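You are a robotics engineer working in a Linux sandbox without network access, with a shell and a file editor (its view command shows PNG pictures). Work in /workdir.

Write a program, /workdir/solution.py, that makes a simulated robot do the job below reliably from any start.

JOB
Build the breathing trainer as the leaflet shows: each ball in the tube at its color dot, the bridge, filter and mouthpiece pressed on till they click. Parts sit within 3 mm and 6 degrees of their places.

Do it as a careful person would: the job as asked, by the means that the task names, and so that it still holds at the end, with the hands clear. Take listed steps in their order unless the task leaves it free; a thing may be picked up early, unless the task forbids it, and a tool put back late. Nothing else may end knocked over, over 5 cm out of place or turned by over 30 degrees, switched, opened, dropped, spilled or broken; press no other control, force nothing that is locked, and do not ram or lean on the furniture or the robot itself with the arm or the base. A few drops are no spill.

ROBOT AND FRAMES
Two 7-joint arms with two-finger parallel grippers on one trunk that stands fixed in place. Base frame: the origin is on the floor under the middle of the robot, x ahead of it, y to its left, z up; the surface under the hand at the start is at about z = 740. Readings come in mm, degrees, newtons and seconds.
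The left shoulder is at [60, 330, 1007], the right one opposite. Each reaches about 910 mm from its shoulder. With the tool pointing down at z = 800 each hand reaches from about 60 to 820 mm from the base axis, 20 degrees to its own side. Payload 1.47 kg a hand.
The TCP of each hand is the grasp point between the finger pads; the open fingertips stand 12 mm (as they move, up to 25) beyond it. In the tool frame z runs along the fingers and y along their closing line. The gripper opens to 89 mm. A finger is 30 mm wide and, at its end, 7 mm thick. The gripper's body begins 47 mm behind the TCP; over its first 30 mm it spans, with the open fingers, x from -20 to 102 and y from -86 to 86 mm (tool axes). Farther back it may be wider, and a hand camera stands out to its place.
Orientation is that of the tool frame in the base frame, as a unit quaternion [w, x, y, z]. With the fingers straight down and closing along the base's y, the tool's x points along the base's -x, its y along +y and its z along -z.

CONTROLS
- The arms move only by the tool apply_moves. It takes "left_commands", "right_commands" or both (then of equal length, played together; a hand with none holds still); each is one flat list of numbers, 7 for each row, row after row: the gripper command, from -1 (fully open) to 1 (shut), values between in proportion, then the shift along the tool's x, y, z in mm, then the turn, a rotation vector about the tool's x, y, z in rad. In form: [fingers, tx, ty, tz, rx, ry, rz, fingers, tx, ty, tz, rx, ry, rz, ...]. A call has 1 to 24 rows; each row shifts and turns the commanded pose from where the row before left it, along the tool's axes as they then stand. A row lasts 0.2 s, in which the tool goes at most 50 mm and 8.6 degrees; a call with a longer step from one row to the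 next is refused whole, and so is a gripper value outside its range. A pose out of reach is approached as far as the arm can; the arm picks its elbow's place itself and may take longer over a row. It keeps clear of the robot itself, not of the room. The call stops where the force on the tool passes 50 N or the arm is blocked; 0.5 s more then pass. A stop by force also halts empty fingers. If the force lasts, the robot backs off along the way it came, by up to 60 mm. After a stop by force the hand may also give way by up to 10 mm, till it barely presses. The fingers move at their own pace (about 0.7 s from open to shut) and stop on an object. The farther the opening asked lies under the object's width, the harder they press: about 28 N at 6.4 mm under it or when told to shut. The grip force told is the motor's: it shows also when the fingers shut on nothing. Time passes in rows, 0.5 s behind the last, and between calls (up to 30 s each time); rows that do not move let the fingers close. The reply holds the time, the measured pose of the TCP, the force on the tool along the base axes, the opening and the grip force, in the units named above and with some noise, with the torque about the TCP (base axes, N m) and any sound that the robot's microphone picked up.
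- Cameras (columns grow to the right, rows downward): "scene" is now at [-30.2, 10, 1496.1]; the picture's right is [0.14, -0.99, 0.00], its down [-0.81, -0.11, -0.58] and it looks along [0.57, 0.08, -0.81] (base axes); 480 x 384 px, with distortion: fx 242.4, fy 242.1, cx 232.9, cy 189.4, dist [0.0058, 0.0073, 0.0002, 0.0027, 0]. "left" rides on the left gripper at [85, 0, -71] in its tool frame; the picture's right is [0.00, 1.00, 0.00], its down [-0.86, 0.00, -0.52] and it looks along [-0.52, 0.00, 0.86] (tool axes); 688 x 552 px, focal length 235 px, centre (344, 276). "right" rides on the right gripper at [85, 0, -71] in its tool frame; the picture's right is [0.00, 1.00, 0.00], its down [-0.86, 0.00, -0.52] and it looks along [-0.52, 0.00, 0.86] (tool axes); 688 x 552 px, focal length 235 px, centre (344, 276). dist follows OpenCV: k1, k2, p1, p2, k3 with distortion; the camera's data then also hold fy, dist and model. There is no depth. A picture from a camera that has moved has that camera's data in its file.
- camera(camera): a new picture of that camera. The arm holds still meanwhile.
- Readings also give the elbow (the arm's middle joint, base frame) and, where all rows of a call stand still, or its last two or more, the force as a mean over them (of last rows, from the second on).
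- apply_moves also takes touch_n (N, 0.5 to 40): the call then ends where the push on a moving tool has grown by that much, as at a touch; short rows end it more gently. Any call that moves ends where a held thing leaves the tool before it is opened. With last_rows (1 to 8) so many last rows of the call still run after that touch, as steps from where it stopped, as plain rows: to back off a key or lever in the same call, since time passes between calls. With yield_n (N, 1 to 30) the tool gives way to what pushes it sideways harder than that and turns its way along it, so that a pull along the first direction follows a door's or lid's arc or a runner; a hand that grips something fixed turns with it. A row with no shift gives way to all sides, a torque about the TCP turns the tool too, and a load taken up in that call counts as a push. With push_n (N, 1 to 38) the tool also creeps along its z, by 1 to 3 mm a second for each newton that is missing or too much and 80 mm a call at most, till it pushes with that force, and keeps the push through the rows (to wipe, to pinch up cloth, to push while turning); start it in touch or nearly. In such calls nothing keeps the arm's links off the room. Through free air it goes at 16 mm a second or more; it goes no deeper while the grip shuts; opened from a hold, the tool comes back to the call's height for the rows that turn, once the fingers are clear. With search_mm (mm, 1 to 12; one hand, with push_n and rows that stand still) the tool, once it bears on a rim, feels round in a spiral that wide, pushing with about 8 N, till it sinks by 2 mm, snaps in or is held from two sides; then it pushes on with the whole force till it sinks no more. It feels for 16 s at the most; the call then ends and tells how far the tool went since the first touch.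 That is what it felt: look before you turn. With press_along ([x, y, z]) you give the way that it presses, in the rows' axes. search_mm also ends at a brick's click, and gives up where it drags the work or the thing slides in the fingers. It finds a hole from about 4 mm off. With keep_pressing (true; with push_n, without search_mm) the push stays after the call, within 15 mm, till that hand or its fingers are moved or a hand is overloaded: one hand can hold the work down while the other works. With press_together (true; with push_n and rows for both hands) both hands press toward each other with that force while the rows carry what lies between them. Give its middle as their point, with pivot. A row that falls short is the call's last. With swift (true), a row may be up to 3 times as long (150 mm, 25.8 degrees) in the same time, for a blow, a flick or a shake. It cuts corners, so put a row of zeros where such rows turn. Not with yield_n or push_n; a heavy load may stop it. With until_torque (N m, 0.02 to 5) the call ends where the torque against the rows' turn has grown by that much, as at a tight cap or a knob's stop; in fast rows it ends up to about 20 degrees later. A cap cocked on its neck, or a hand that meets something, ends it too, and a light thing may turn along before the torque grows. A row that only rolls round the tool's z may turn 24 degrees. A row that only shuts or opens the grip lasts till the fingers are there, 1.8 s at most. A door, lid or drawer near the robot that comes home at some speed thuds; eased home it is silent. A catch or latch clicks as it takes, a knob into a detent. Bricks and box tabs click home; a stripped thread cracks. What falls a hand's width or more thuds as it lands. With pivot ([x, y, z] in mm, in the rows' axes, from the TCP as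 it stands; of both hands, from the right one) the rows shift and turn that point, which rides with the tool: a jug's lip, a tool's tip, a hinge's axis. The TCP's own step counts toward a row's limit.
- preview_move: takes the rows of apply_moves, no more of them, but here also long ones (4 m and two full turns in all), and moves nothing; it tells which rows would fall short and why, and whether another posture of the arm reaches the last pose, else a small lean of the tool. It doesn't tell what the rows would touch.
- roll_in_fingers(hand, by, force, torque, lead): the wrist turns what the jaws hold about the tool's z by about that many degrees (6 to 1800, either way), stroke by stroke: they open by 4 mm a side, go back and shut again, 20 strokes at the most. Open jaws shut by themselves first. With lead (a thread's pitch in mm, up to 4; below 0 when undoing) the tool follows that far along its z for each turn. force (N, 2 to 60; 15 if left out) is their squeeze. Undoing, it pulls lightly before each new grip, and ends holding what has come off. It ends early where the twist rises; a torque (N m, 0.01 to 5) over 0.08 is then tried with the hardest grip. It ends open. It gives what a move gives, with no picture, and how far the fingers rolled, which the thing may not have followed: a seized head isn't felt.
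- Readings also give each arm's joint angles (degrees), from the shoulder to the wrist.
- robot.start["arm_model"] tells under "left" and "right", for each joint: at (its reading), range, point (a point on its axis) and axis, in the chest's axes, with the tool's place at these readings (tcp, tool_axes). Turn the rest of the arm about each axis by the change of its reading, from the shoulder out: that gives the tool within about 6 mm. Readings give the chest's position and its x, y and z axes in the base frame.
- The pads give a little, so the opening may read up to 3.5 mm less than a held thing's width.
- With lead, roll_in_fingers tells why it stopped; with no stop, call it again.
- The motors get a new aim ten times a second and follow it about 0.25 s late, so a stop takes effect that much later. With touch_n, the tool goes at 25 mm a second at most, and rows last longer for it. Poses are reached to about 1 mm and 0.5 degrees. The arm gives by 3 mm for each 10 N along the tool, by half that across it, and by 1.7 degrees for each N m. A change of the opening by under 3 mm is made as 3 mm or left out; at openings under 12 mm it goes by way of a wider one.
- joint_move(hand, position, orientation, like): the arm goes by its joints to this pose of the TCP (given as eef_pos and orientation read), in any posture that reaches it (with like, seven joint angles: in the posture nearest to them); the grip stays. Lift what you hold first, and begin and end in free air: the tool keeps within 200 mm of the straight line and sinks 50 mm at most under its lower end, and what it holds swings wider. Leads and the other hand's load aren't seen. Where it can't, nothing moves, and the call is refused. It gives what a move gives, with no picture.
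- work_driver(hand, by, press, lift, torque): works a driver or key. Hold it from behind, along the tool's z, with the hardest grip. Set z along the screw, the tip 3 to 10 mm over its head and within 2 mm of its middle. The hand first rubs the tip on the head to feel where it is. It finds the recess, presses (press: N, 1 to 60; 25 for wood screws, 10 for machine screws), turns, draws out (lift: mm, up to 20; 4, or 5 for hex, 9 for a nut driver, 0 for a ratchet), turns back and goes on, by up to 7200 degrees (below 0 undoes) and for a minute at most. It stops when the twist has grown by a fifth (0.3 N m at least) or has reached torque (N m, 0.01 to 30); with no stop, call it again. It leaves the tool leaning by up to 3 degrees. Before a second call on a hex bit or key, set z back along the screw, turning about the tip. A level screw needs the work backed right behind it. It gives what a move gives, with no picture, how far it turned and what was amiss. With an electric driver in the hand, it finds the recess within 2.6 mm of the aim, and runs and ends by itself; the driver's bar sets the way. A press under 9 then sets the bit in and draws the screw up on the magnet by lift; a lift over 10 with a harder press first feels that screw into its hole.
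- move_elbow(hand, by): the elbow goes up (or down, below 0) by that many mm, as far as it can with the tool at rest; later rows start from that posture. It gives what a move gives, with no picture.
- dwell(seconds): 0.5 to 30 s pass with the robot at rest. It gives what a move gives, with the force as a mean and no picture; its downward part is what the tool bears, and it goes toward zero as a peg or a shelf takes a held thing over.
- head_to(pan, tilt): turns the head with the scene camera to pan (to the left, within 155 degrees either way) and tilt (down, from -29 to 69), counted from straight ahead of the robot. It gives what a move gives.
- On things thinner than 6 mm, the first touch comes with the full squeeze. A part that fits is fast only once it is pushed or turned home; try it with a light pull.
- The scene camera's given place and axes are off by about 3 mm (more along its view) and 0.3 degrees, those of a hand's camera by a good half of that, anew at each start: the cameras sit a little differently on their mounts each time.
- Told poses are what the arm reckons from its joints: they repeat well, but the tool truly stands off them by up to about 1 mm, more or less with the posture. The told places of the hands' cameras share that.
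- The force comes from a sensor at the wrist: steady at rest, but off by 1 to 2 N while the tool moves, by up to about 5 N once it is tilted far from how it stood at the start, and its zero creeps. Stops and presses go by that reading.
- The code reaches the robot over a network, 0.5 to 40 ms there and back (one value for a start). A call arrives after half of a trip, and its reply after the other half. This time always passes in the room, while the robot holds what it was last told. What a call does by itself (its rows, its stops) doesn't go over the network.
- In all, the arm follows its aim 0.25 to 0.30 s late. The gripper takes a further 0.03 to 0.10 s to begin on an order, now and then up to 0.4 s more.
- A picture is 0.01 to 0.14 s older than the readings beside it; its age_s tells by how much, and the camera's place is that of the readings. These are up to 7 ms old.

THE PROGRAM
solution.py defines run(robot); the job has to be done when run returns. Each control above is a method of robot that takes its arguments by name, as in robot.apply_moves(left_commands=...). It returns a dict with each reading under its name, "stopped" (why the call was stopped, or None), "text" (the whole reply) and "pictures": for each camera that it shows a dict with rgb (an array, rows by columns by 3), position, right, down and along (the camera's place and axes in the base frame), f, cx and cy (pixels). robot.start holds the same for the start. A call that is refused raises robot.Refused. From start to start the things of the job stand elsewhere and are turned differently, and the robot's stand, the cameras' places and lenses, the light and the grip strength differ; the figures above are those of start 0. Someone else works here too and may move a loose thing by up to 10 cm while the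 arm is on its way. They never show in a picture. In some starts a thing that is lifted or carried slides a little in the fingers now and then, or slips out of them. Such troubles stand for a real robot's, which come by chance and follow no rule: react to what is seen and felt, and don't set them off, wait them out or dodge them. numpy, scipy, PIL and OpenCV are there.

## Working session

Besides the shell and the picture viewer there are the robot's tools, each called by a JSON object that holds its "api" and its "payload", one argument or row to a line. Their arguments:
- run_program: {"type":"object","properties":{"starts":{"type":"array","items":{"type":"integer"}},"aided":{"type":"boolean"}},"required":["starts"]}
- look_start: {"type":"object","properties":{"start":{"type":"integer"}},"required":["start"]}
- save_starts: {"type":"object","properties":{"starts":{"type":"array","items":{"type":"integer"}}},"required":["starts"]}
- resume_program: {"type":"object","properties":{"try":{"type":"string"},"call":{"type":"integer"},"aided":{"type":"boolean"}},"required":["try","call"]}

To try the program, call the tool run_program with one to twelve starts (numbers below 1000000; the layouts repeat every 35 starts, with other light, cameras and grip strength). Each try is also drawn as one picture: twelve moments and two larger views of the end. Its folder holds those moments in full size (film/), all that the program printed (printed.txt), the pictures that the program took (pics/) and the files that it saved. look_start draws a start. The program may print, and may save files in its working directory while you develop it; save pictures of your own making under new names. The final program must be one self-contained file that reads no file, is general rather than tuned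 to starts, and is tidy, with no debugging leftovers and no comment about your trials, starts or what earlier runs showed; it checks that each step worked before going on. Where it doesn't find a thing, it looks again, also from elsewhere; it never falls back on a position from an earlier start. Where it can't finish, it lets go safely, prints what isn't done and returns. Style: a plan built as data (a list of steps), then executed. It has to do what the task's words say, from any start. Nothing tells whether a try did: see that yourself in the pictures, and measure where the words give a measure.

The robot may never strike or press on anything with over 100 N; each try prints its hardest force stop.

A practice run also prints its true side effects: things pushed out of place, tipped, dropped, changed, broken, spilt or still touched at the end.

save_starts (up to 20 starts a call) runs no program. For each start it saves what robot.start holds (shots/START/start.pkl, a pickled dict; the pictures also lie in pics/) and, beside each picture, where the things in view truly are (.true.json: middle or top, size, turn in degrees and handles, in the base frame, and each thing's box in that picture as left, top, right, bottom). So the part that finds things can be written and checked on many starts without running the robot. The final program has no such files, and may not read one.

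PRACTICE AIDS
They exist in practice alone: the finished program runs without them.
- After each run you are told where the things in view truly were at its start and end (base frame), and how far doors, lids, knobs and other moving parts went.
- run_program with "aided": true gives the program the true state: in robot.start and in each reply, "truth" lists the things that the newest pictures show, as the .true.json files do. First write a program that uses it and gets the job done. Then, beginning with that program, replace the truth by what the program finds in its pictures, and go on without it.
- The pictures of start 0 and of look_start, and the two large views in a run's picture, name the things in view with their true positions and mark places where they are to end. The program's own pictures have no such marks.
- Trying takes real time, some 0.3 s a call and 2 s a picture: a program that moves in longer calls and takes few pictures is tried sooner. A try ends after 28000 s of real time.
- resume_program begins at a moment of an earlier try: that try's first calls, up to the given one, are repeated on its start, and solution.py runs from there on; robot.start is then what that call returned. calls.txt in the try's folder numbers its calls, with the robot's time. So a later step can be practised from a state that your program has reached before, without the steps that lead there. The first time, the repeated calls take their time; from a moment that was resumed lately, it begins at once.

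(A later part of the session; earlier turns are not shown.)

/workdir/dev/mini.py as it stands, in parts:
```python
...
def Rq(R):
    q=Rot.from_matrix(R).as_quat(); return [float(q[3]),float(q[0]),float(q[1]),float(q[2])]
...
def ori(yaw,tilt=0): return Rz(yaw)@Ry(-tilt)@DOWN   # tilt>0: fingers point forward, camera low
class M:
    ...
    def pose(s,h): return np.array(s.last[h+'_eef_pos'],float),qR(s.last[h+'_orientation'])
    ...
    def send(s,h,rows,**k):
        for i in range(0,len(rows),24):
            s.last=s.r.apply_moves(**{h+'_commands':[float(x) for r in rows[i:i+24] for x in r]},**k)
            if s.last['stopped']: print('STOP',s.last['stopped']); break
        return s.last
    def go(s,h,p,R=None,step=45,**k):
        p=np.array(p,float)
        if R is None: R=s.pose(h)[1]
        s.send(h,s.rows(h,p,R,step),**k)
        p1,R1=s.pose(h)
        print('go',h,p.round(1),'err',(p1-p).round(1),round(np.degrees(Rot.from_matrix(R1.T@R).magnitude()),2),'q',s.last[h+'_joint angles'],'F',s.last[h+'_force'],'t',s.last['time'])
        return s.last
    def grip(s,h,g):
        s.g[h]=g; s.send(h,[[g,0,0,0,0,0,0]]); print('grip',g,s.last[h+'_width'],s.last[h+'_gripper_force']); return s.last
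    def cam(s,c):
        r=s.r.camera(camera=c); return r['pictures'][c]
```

View /workdir/runs/003_start0/film.png

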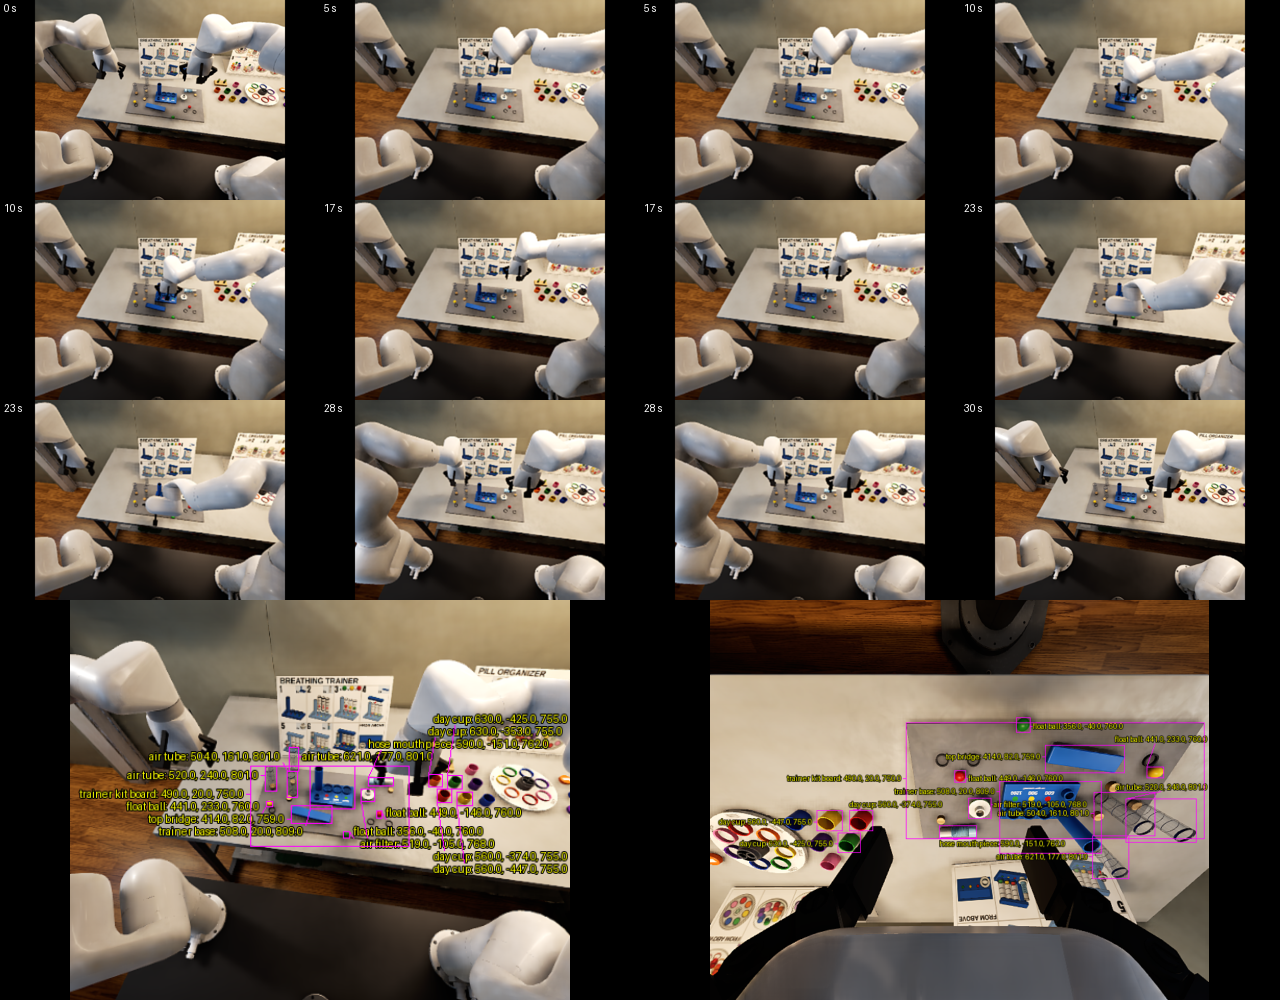

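```bash
cd /workdir; cat > dev/mont.py <<'E'
import sys
from PIL import Image, ImageDraw
# usage: mont.py out cols scale crop(l,t,r,b|-) files...
out,cols,sc,crop=sys.argv[1],int(sys.argv[2]),float(sys.argv[3]),sys.argv[4]
ims=[]
for f in sys.argv[5:]:
    im=Image.open(f).convert('RGB')
    if crop!='-': im=im.crop(tuple(map(int,crop.split(','))))
    if ('left' in f or 'right' in f): im=im.rotate(180)
    im=im.resize((int(im.width*sc),int(im.height*sc)),Image.LANCZOS)
    ImageDraw.Draw(im).text((3,3),'/'.join(f.split('/')[-3:]),fill=(255,0,255))
    ims.append(im)
w=max(i.width for i in ims);h=max(i.height for i in ims)
W=Image.new('RGB',(w*cols,h*((len(ims)+cols-1)//cols)))
for i,im in enumerate(ims): W.paste(im,((i%cols)*w,(i//cols)*h))
W.save(out)
E
P=runs/003_start0/pics
python3 dev/mont.py /tmp/a.png 2 1.5 50,60,640,460 $P/006_right.png $P/008_right.png
python3 dev/mont.py /tmp/b.png 2 1.6 100,100,600,460 $P/011_right.png $P/014_right.png $P/018_right.png $P/020_right.png
python3 dev/mont.py /tmp/c.png 2 1.6 100,100,600,460 $P/025_right.png $P/028_right.png $P/031_left.png
```

```text
(no output)
```

View /tmp/a.png

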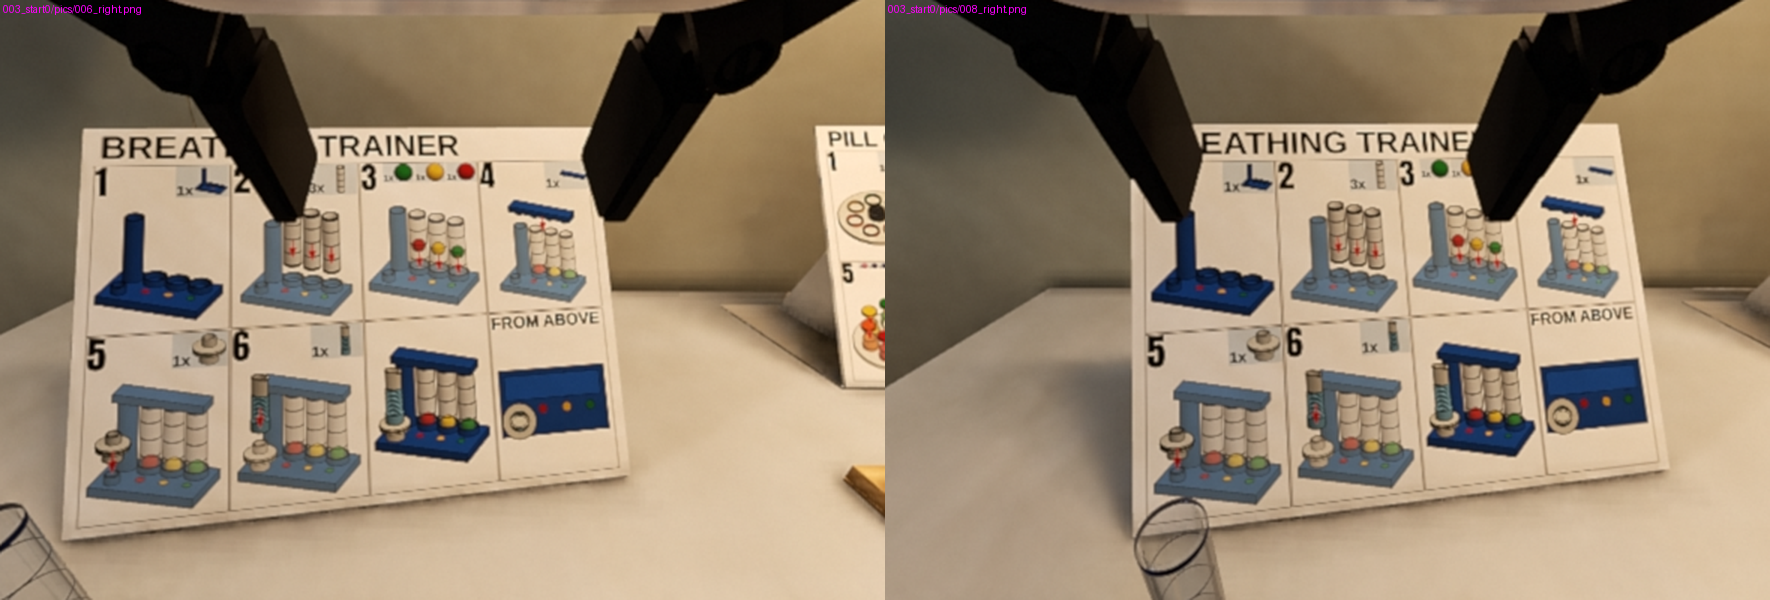

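View /tmp/b.png

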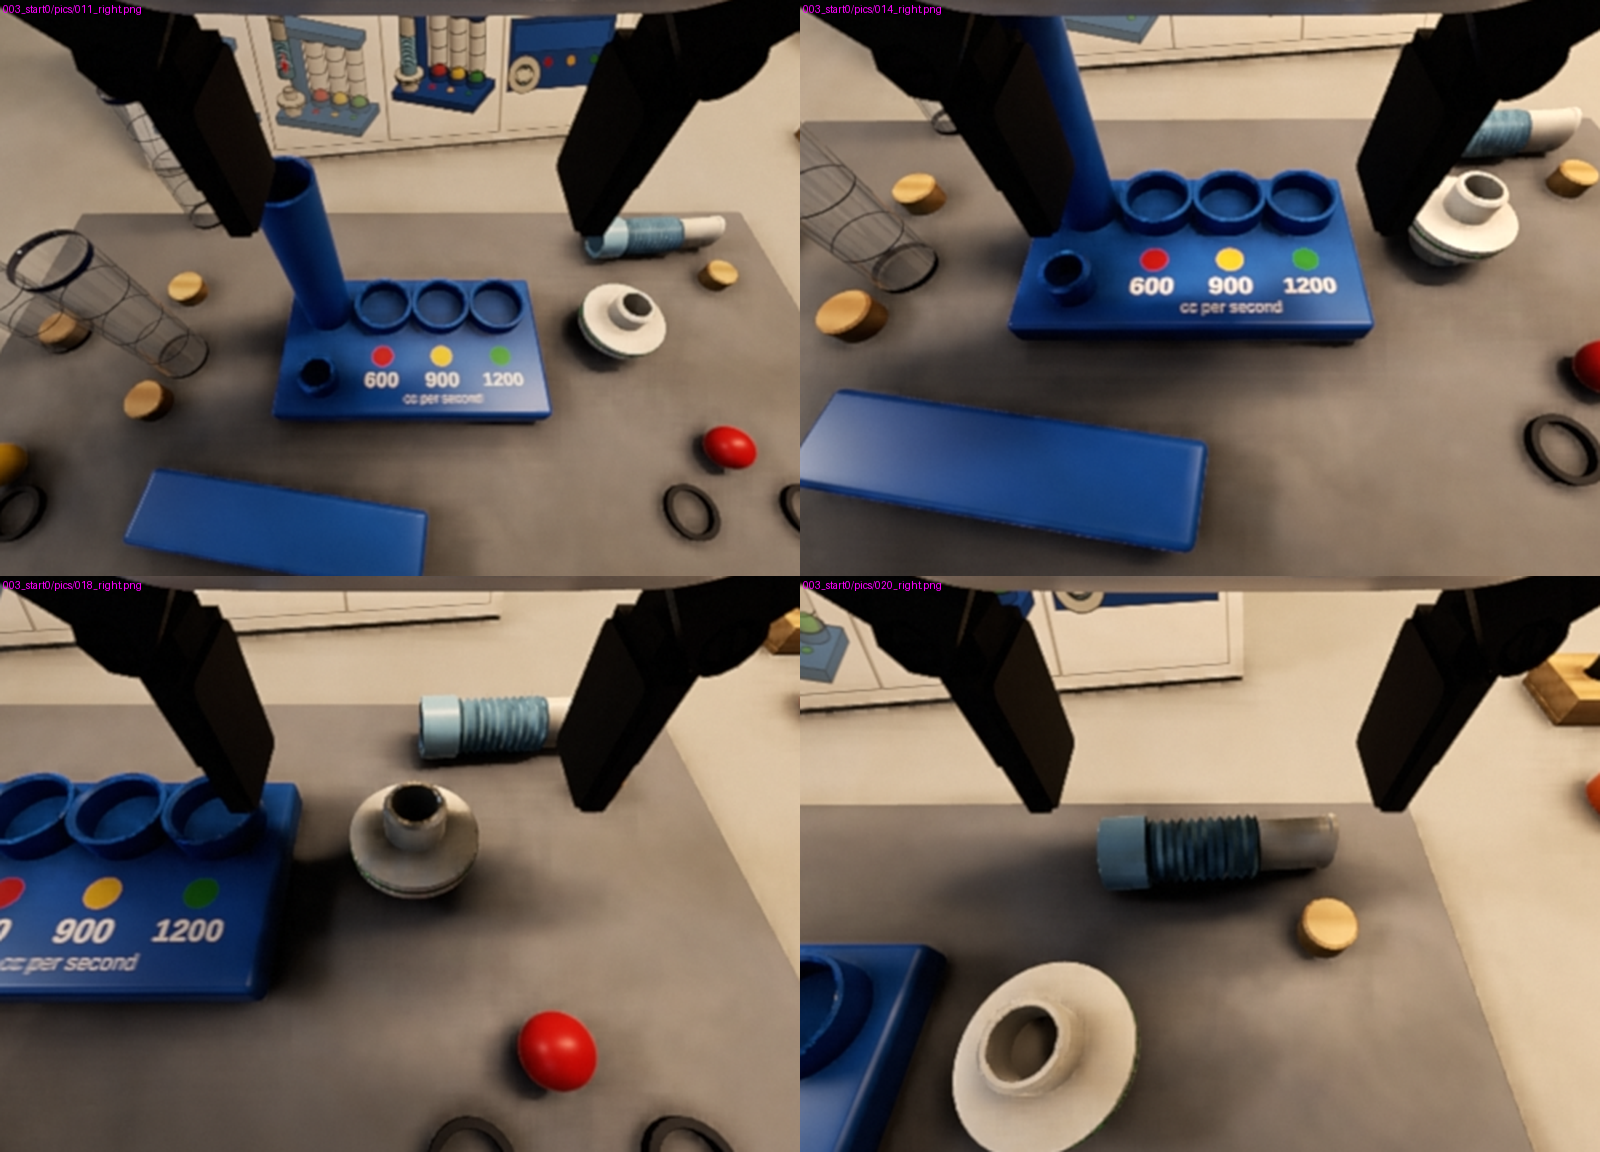

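View /tmp/c.png

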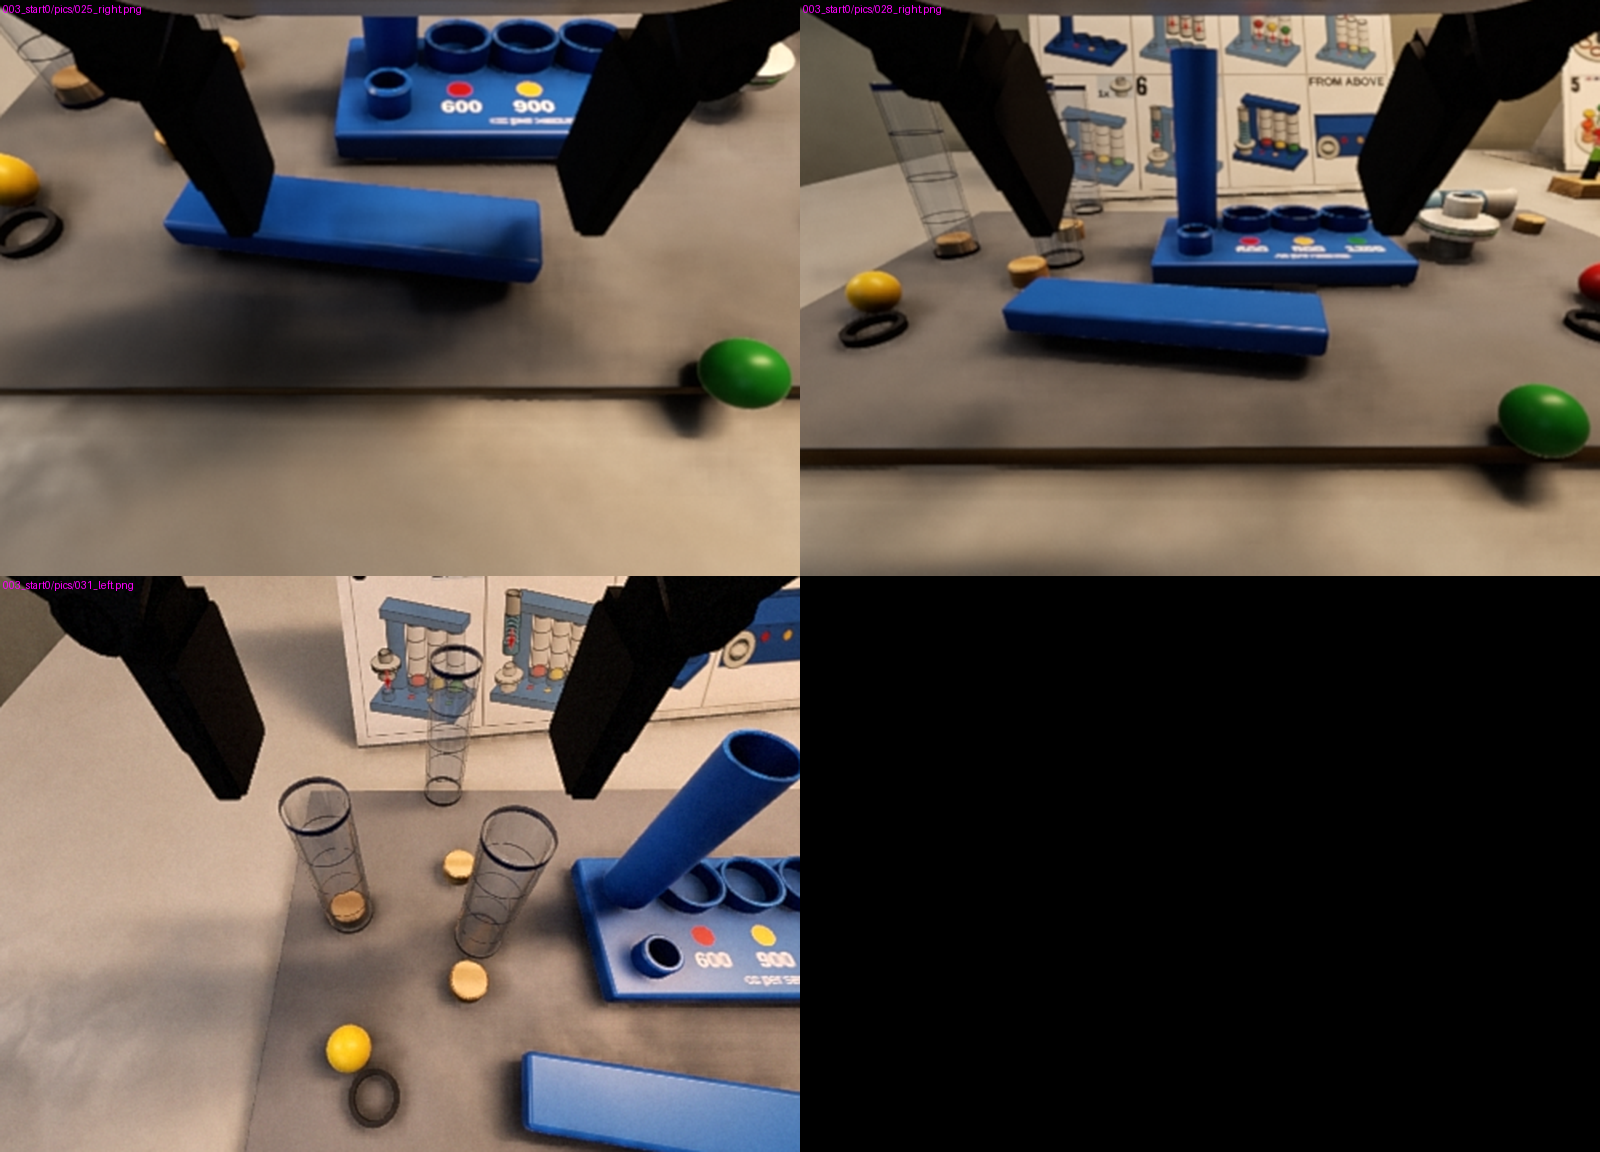

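```bash
cd /workdir; cat > dev/geo.py <<'E'
import json,numpy as np,cv2
from PIL import Image
class Cam:
    def __init__(s,path):
        path=path.replace('.png','')
        j=json.load(open(path+'.json')); s.j=j
        s.rgb=np.array(Image.open(path+'.png').convert('RGB'))
        s.p=np.array(j['position']); s.R=np.array([j['right'],j['down'],j['along']]); s.f=j['f']; s.c=np.array([j['cx'],j['cy']])
    def proj(s,P):
        q=(np.asarray(P,float)-s.p)@s.R.T
        return q[...,:2]/q[...,2:3]*s.f+s.c
    def ray(s,uv):
        uv=np.asarray(uv,float); d=np.concatenate([(uv-s.c)/s.f,np.ones(uv.shape[:-1]+(1,))],-1)@s.R
        return d/np.linalg.norm(d,axis=-1,keepdims=True)
    def onz(s,uv,z):
        d=s.ray(uv); return s.p+d*((z-s.p[2])/d[...,2:3])
    def ortho(s,o,u,v,nu,nv,sc):
        a=np.arange(int(nu*sc))/sc; b=np.arange(int(nv*sc))/sc
        P=np.array(o,float)+a[None,:,None]*np.array(u,float)+b[:,None,None]*np.array(v,float)
        uv=s.proj(P).astype(np.float32)
        return cv2.remap(s.rgb,uv[...,0],uv[...,1],cv2.INTER_CUBIC)
def gam(im,g=0.6): return (255*(im/255.)**g).astype(np.uint8)
def grid(im,sc,u0,du,v0,dv,step=10):
    im=im.copy(); ov=im.copy()
    for i in range(0,int(im.shape[1]/sc)+1,step):
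        cv2.line(ov,(int(i*sc),0),(int(i*sc),im.shape[0]),(255,255,0),1); cv2.putText(im,str(int(u0+du*i)),(int(i*sc)+2,10),0,0.35,(255,255,255),1); cv2.putText(ov,str(int(u0+du*i)),(int(i*sc)+2,10),0,0.35,(255,255,255),1)
    for i in range(0,int(im.shape[0]/sc)+1,step):
        cv2.line(ov,(0,int(i*sc)),(im.shape[1],int(i*sc)),(255,255,0),1); cv2.putText(im,str(int(v0+dv*i)),(2,int(i*sc)-2),0,0.35,(255,255,255),1); cv2.putText(ov,str(int(v0+dv*i)),(2,int(i*sc)-2),0,0.35,(255,255,255),1)
    return cv2.addWeighted(im,0.7,ov,0.3,0)
E
cat > /tmp/t.py <<'E'
import sys; sys.path.insert(0,'dev')
from geo import *
P='runs/003_start0/pics/'
cams=[Cam(P+n) for n in ['011_right','014_right','018_right','025_right','028_right','031_left']]
# triangulate the dots
for name,fn in [('red',lambda r,g,b:r-np.maximum(g,b)),('yel',lambda r,g,b:np.minimum(r,g)-b),('green',lambda r,g,b:g-np.maximum(r,b))]:
    A=np.zeros((3,3));B=np.zeros(3)
    y={'red':37,'yel':3,'green':-31}[name]
    for c in cams:
        uv=c.proj([503,y,765]); 
        if not(20<uv[0]<660): continue
        im=c.rgb.astype(float); sc=fn(im[...,0],im[...,1],im[...,2])
        m=(sc>15).astype(np.uint8); n,l,st,ce=cv2.connectedComponentsWithStats(m)
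        d=np.linalg.norm(ce-uv,axis=1); d[st[:,4]<20]=1e9; i=d.argmin()
        if d[i]>15: continue
        r=c.ray(ce[i]); M=np.eye(3)-np.outer(r,r); A+=M;B+=M@c.p
        print(name,ce[i].round(1),c.onz(ce[i],765).round(1))
    print(name,np.linalg.solve(A,B).round(1))
ims=[]
for c,z in [(cams[1],765),(cams[1],775),(cams[0],765),(cams[0],775)]:
    ims.append(grid(gam(c.ortho([570,110,z],[0,-1,0],[-1,0,0],180,120,5)),5,110,-1,570,-1))
Image.fromarray(np.vstack([np.hstack(ims[:2]),np.hstack(ims[2:])])).save('/tmp/a.png')
E
python3 /tmp/t.py
```

```text
red [360.1 236.8] [494.7  33.  765. ]
red [377.9 297.2] [494.6  33.3 765. ]
red [597.  261.2] [494.6  33.2 765. ]
red [312.  403.7] [495.9  33.5 765. ]
red [318.1 308.3] [491.6  33.6 765. ]
red [160.2 234.6] [498.2  34.1 765. ]
red [496.   33.5 764.1]
yel [323.5 236.9] [494.8  -0.9 765. ]
yel [330.8 297.3] [ 4.946e+02 -6.000e-01  7.650e+02]
yel [535.4 261.1] [ 4.945e+02 -7.000e-01  7.650e+02]
yel [268.5 403.7] [ 4.956e+02 -7.000e-01  7.650e+02]
yel [284.6 308.6] [492.3  -0.  765. ]
yel [122.3 234.8] [498.4  -0.8 765. ]
yel [ 4.959e+02 -7.000e-01  7.643e+02]
green [286.8 236.9] [494.7 -34.8 765. ]
green [283.6 297.4] [494.5 -34.5 765. ]
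green [473.8 261.2] [494.6 -34.6 765. ]
green [250.8 308.8] [492.5 -33.9 765. ]
green [ 84.3 234.8] [498.3 -35.7 765. ]
green [495.7 -34.8 764.4]
```

View /tmp/a.png

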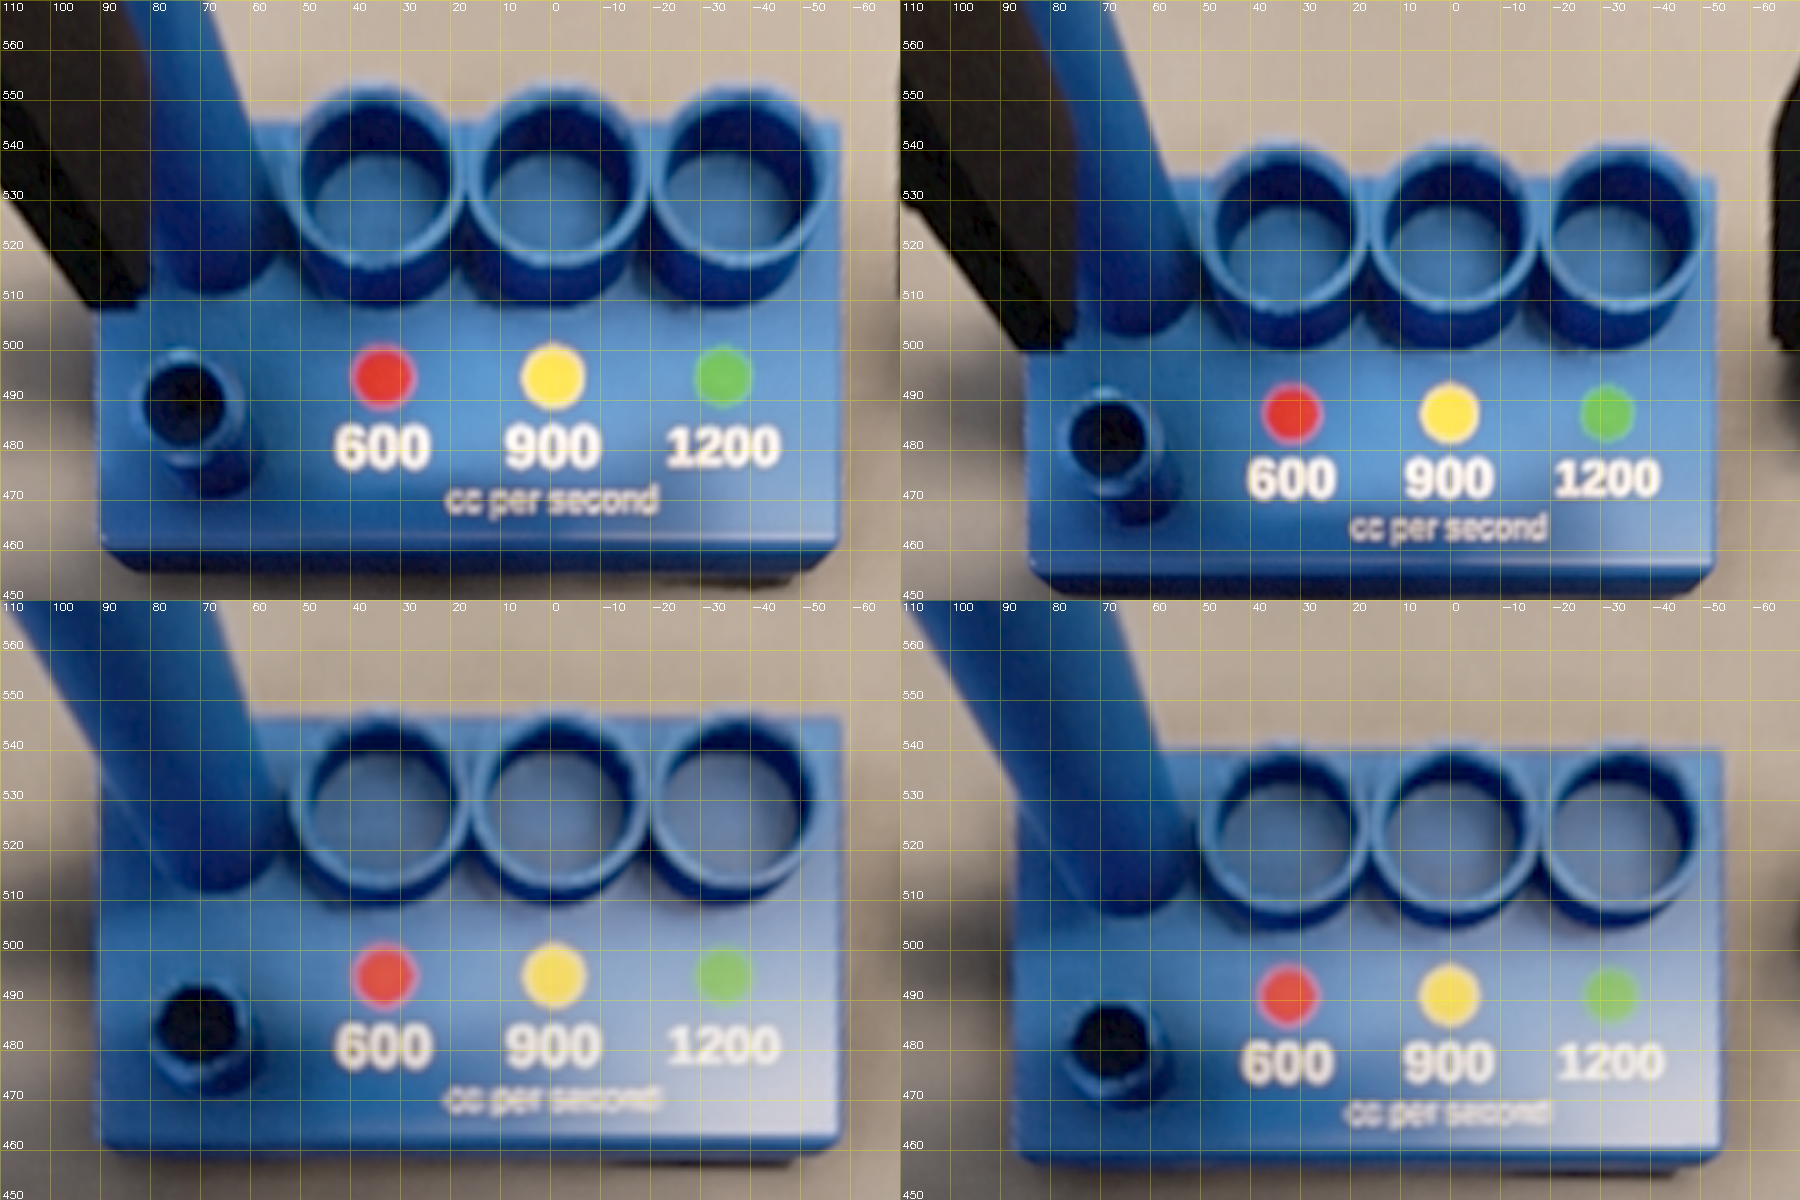

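```bash
cd /workdir; cat dev/mini.py > solution.py; cat >> solution.py <<'E'
def W(w): return 1-2*w/88.7
def run(robot):
    m=M(robot)
    R='right';L='left'
    m.go(L,[400,350,1050],ori(0))
    # fingertip reach
    m.go(R,[400,-90,900],ori(0))
    for w in [88.7,60,45,30,20,0]:
        m.grip(R,W(w))
        m.go(R,[400,-90,785],ori(0))
        if w in (30,0): m.cam(R)
        r=m.send(R,[[m.g[R],0,0,2,0,0,0]]*16,touch_n=3)
        print('touch',w,r[R+'_width'],r[R+'_eef_pos'],r[R+'_force'],r['text'][:150])
        m.go(R,[400,-90,790],ori(0))
    m.go(R,[400,-90,900],ori(0)); m.grip(R,W(55))
    m.go(R,[414,82,900],ori(-98))
    m.go(R,[414,82,800],ori(-98)); m.cam(R)
    m.go(R,[414,82,778],ori(-98))
    m.grip(R,1); m.cam(R)
    m.go(R,[414,82,950],ori(-98))
    m.go(R,[414,0,1000],ori(-90,60))
    print(m.pose(R))
    m.go(R,[414,0,1000],ori(-90,0))
    m.go(R,[414,0,1000],ori(-90,-70))
    m.go(L,[414,150,1000],ori(-40,0))
    r=robot.joint_move(hand=L,position=[414,130,1000],orientation=Rq(ori(-90,60))); m.last=r; print(r['left_joint angles'])
    m.cam(L)
    m.go(R,[414,20,1000],ori(-90,-20)); m.cam(L)
    m.go(R,[414,20,1000],ori(0,0)); m.cam(L)
    m.go(R,[414,-20,1030],ori(0,0)); m.cam(L)
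    m.go(R,[414,-20,1030],ori(-90,0))
    m.go(R,[300,-200,900],ori(-90,0))
    m.go(R,[300,-200,780],ori(-90,0))
    m.send(R,[[m.g[R],0,0,2,0,0,0]]*16,touch_n=3)
    m.grip(R,W(65))
    m.go(R,[300,-200,900],ori(-90,0))
    m.go(R,[519,-105,900],ori(0,0))
    m.go(R,[519,-105,785],ori(0,0))
    m.grip(R,1); m.cam(R)
    m.go(R,[519,-105,950],ori(0,0))
    m.go(R,[414,50,1020],ori(-90,0)); m.cam(L)
    m.go(R,[414,50,1000],ori(-90,-60)); m.cam(L)
    m.go(R,[414,0,1000],ori(-90,0))
    m.go(R,[519,-105,950],ori(0,0))
    m.go(R,[519,-105,785.5],ori(0,0))
    m.grip(R,W(65))
    m.go(R,[519,-105,900],ori(0,0))
    m.grip(R,W(50))
    m.go(R,[590,-151,900],ori(-86,0))
    m.go(R,[590,-151,778],ori(-86,0)); m.cam(R)
    m.grip(R,1); m.cam(R)
    m.go(R,[590,-151,950],ori(-86,0))
    m.go(R,[414,30,1020],ori(-90,0)); m.cam(L)
    m.go(R,[414,50,1000],ori(-180,0)); m.cam(L)
    m.go(R,[414,0,1000],ori(-90,0))
    m.go(R,[590,-151,950],ori(-86,0))
    m.go(R,[590,-151,778.5],ori(-86,0))
    m.grip(R,W(50))
    m.go(R,[590,-151,950],ori(-86,0))
E
```

```text
(no output)
```

{"api": "run_program", "payload": {
  "starts": [0]
}}

```text
start 0: the program ran to its end; ended at 119 s after 85 calls; force stops 0; side effects: none; picture: runs/004_start0/film.png
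truly, at the start (base frame, mm): air tube middle [621.0, 177.0, 801.0], turned 4.0 degrees; float ball middle [449.0, -146.0, 760.0], turned -169.0 degrees; air tube middle [520.0, 240.0, 801.0], turned -90.0 degrees; float ball middle [441.0, 233.0, 760.0], turned 74.0 degrees; air tube middle [504.0, 161.0, 801.0], turned 31.0 degrees; float ball middle [356.0, -40.0, 760.0], turned -176.0 degrees; top bridge middle [414.0, 82.0, 759.0], turned 82.0 degrees; air filter middle [519.0, -105.0, 768.0], turned 35.0 degrees; hose mouthpiece middle [590.0, -151.0, 762.0], turned -86.0 degrees; trainer base middle [508.0, 20.0, 809.0], turned -90.0 degrees; trainer kit board middle [490.0, 20.0, 750.0], turned -90.0 degrees; day cup middle [560.0, -374.0, 755.0], turned -90.0 degrees; day cup middle [630.0, -353.0, 755.0], turned -90.0 degrees; breathing trainer leaflet middle [801.0, 51.0, 873.0], turned -83.0 degrees; timer battery middle [710.0, -367.0, 769.0], turned -90.0 degrees; day cup middle [560.0, -447.0, 755.0], turned -90.0 degrees
truly, at the end (base frame, mm): air tube middle [621.0, 177.0, 801.0], turned 4.0 degrees; float ball middle [449.0, -146.0, 760.0], turned -169.0 degrees; air tube middle [520.0, 240.0, 801.0], turned -90.0 degrees; float ball middle [441.0, 233.0, 760.0], turned 74.0 degrees; air tube middle [504.0, 161.0, 801.0], turned 30.0 degrees; float ball middle [356.0, -40.0, 760.0], turned -176.0 degrees; top bridge middle [301.0, -199.0, 750.0], turned 90.0 degrees; air filter middle [518.0, -104.0, 768.0], turned 35.0 degrees; hose mouthpiece middle [603.0, -151.0, 762.0], turned 3.0 degrees; trainer base middle [508.0, 20.0, 809.0], turned -90.0 degrees; trainer kit board middle [490.0, 20.0, 750.0], turned -90.0 degrees; day cup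 middle [630.0, -353.0, 755.0], turned -90.0 degrees; day cup middle [560.0, -374.0, 755.0], turned -90.0 degrees; timer battery middle [710.0, -367.0, 769.0], turned -90.0 degrees; breathing trainer leaflet middle [801.0, 51.0, 873.0], turned -83.0 degrees; battery block middle [710.0, -390.0, 749.0], turned -90.0 degrees
0, -57.2] F [-0.1, 0.1, -0.2] t 73.9
go right [ 519. -105.  900.] err [-0.3  1.1 -0.8] 0.32 q [43.1, 12.6, -17.9, 113.5, 4.8, 54.7, -157.3] F [0.0, 0.0, -0.1] t 77.0
go right [ 519. -105.  785.] err [ 0.3 -0.6 -0.2] 0.26 q [42.8, 24.4, -17.2, 118.8, 11.3, 38.2, -162.0] F [-0.2, 0.3, 0.1] t 78.4
grip 1 46.1 27.6
go right [ 519. -105.  950.] err [-0.7  0.9 -0.7] 0.43 q [42.9, 9.3, -17.8, 109.1, 3.4, 62.3, -156.4] F [-0.2, 0.4, -0.2] t 81.6
go right [ 414.   50. 1020.] err [ 1.4  0.1 -0.6] 0.14 q [57.5, 8.4, -11.4, 98.3, 1.6, 73.4, -44.1] F [0.3, 0.0, -0.2] t 85.4
go right [ 414.   50. 1000.] err [-0.6  0.2 -0.8] 0.27 q [61.5, -6.7, -27.5, 134.4, 79.9, 44.1, -115.4] F [-0.5, 0.4, -0.7] t 87.7
go right [ 414.    0. 1000.] err [ 0.4 -0.2  0. ] 0.3 q [55.9, 1.8, -13.1, 109.4, 0.2, 69.0, -47.0] F [0.0, 0.4, -0.3] t 89.9
go right [ 519. -105.  950.] err [ 0.3 -0.4 -0.1] 0.43 q [40.7, 8.9, -15.6, 109.5, 2.9, 61.8, -155.8] F [0.1, 0.2, -0.1] t 93.1
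go right [ 519.  -105.   785.5] err [-0.3  0.4  0.1] 0.28 q [43.2, 24.4, -17.5, 118.7, 11.7, 38.5, -162.3] F [0.4, 0.0, -0.9] t 94.4
grip -0.4656144306651635 65.5 0.1
go right [ 519. -105.  900.] err [-0.9 -0.5 -0.2] 0.34 q [43.6, 12.2, -18.6, 114.1, 4.9, 54.3, -157.7] F [0.3, 0.0, -0.3] t 96.6
grip -0.12739571589627952 50.5 0.1
go right [ 590. -151.  900.] err [-0.6  0.6  0.7] 0.2 q [45.5, 23.3, -30.9, 101.3, 13.6, 59.1, -84.2] F [0.1, 0.1, 0.1] t 100.9
go right [ 590. -151.  778.] err [-0.2  0.4 -0.1] 0.16 q [43.0, 34.9, -27.0, 106.1, 21.8, 44.1, -89.6] F [0.2, -0.1, 0.1] t 102.9
grip 1 23.2 27.8
go right [ 590. -151.  950.] err [-0.3 -1.1 -0.6] 0.2 q [46.3, 20.6, -32.5, 96.8, 11.8, 66.2, -83.2] F [0.1, 0.4, -0.4] t 105.4
go right [ 414.   30. 1020.] err [ 0.  -0.3  1.7] 0.23 q [65.6, 5.5, -21.1, 101.8, 2.0, 73.0, -46.1] F [0.3, -0.2, -0.2] t 107.2
go right [ 414.   50. 1000.] err [-0.4  0.3 -0.6] 0.2 q [72.8, 9.3, -27.8, 101.4, 4.6, 70.2, 43.7] F [0.3, 0.0, 0.0] t 110.2
go right [ 414.    0. 1000.] err [-0.1 -0.3  1. ] 0.47 q [64.8, 1.7, -22.3, 109.4, 1.2, 69.1, -47.9] F [-0.2, -0.1, -0.4] t 113.2
go right [ 590. -151.  950.] err [ 0.  -0.8  0.5] 0.37 q [48.5, 20.9, -35.1, 96.9, 13.0, 66.1, -83.8] F [0.1, -0.2, -0.4] t 115.2
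go right [ 590.  -151.   778.5] err [-0.4  0.2  0.4] 0.27 q [44.5, 35.3, -28.7, 106.1, 23.2, 44.6, -90.7] F [-1.7, -0.7, 3.9] t 116.7
grip -0.12739571589627952 49.9 0.1
go right [ 590. -151.  950.] err [ 0.2 -0.7 -0.1] 0.21 q [48.1, 21.1, -34.6, 96.5, 12.9, 66.4, -84.1] F [0.2, -0.1, -0.2] t 119.1
```

```bash
cd /workdir; grep -v '^go' runs/004_start0/printed.txt | cut -c1-250; P=runs/004_start0/pics; ls $P/*.png; python3 dev/mont.py /tmp/a.png 3 1.0 30,30,660,500 $(ls $P/*_left.png | tail -n +2); python3 dev/mont.py /tmp/b.png 3 1.2 100,100,600,480 $(ls $P/*_right.png | tail -n +2)
```

```text
grip -1.0 88.7 0.1
STOP stopped in row 14 (right hand): the force on the tool changed by as much as was asked; the commanded pose now lies on the row's line, as far along as the tool got
touch 88.7 88.7 [400.1, -90.2, 760.9] [0.1, 0.2, 0.2] time: 7.7
left_eef_pos: [400.1, 349.9, 1050.2]
left_orientation: [0.0, 0.0, 1.0, -0.001]
left_force: [0.3, 0.0, -0.1]
left_moment: [0.0, 0.04, 0.01]
l
grip -0.3528748590755355 60.0 0.1
STOP stopped in row 8 (right hand): the force on the tool changed by as much as was asked; the commanded pose now lies on the row's line, as far along as the tool got
touch 60 60.0 [400.1, -89.3, 774.7] [0.3, 0.1, 0.6] time: 12.7
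left_eef_pos: [400.1, 349.9, 1050.2]
left_orientation: [0.0, 0.0, 1.0, -0.001]
left_force: [0.3, 0.0, -0.2]
left_moment: [0.01, 0.05, 0.0]

grip -0.01465614430665152 44.7 0.1
STOP stopped in row 6 (right hand): the force on the tool changed by as much as was asked; the commanded pose now lies on the row's line, as far along as the tool got
touch 45 44.7 [400.5, -89.6, 777.4] [-0.1, 0.0, 0.5] time: 17.0
left_eef_pos: [400.0, 349.9, 1050.2]
left_orientation: [0.0, 0.0, 1.0, -0.001]
left_force: [0.3, 0.0, -0.1]
left_moment: [-0.01, 0.05, 0.0]
grip 0.32356257046223225 29.9 0.0
STOP stopped in row 6 (right hand): the force on the tool changed by as much as was asked; the commanded pose now lies on the row's line, as far along as the tool got
touch 30 29.9 [400.0, -89.6, 778.6] [-0.1, 0.2, 1.1] time: 21.4
left_eef_pos: [400.0, 349.9, 1050.2]
left_orientation: [0.0, 0.0, 1.0, -0.001]
left_force: [0.3, 0.0, 0.1]
left_moment: [0.01, 0.04, 0.0]
l
grip 0.5490417136414882 20.0 0.1
STOP stopped in row 7 (right hand): the force on the tool changed by as much as was asked; the commanded pose now lies on the row's line, as far along as the tool got
touch 20 20.0 [401.0, -89.9, 774.1] [-0.2, 0.0, 0.4] time: 25.9
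left_eef_pos: [400.1, 349.9, 1050.2]
left_orientation: [0.0, 0.0, 1.0, -0.001]
left_force: [0.3, -0.1, 0.0]
left_moment: [0.02, 0.04, 0.0]

grip 1.0 0.0 22.9
STOP stopped in row 8 (right hand): the force on the tool changed by as much as was asked; the commanded pose now lies on the row's line, as far along as the tool got
touch 0 0.0 [400.5, -89.7, 773.1] [-0.1, -0.2, 0.5] time: 30.7
left_eef_pos: [400.1, 349.9, 1050.2]
left_orientation: [0.0, 0.0, 1.0, -0.001]
left_force: [0.4, 0.0, 0.0]
left_moment: [0.01, 0.06, 0.0]
l
grip -0.2401352874859075 55.7 0.0
grip 1 31.9 28.2
(array([ 4.1450e+02, -5.0000e-01,  1.0009e+03]), array([[ 0.00352478,  0.999975  ,  0.00612961],
       [ 0.50300631,  0.00352478, -0.86427555],
       [-0.86427555,  0.00612961, -0.50298131]]))
[-4.5, -16.1, 5.5, 142.8, 66.7, 72.7, 57.0]
STOP stopped in row 8 (right hand): the force on the tool changed by as much as was asked; the commanded pose now lies on the row's line, as far along as the tool got
grip -0.4656144306651635 65.5 0.1
grip 1 46.1 27.6
grip -0.4656144306651635 65.5 0.1
grip -0.12739571589627952 50.5 0.1
grip 1 23.2 27.8
grip -0.12739571589627952 49.9 0.1
runs/004_start0/pics/000_left.png
runs/004_start0/pics/000_right.png
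runs/004_start0/pics/000_scene.png
runs/004_start0/pics/020_right.png
runs/004_start0/pics/031_right.png
runs/004_start0/pics/039_right.png
runs/004_start0/pics/043_right.png
runs/004_start0/pics/052_left.png
runs/004_start0/pics/054_left.png
runs/004_start0/pics/057_left.png
runs/004_start0/pics/059_left.png
runs/004_start0/pics/072_right.png
runs/004_start0/pics/076_left.png
runs/004_start0/pics/078_left.png
runs/004_start0/pics/089_right.png
runs/004_start0/pics/091_right.png
runs/004_start0/pics/095_left.png
runs/004_start0/pics/097_left.png
```

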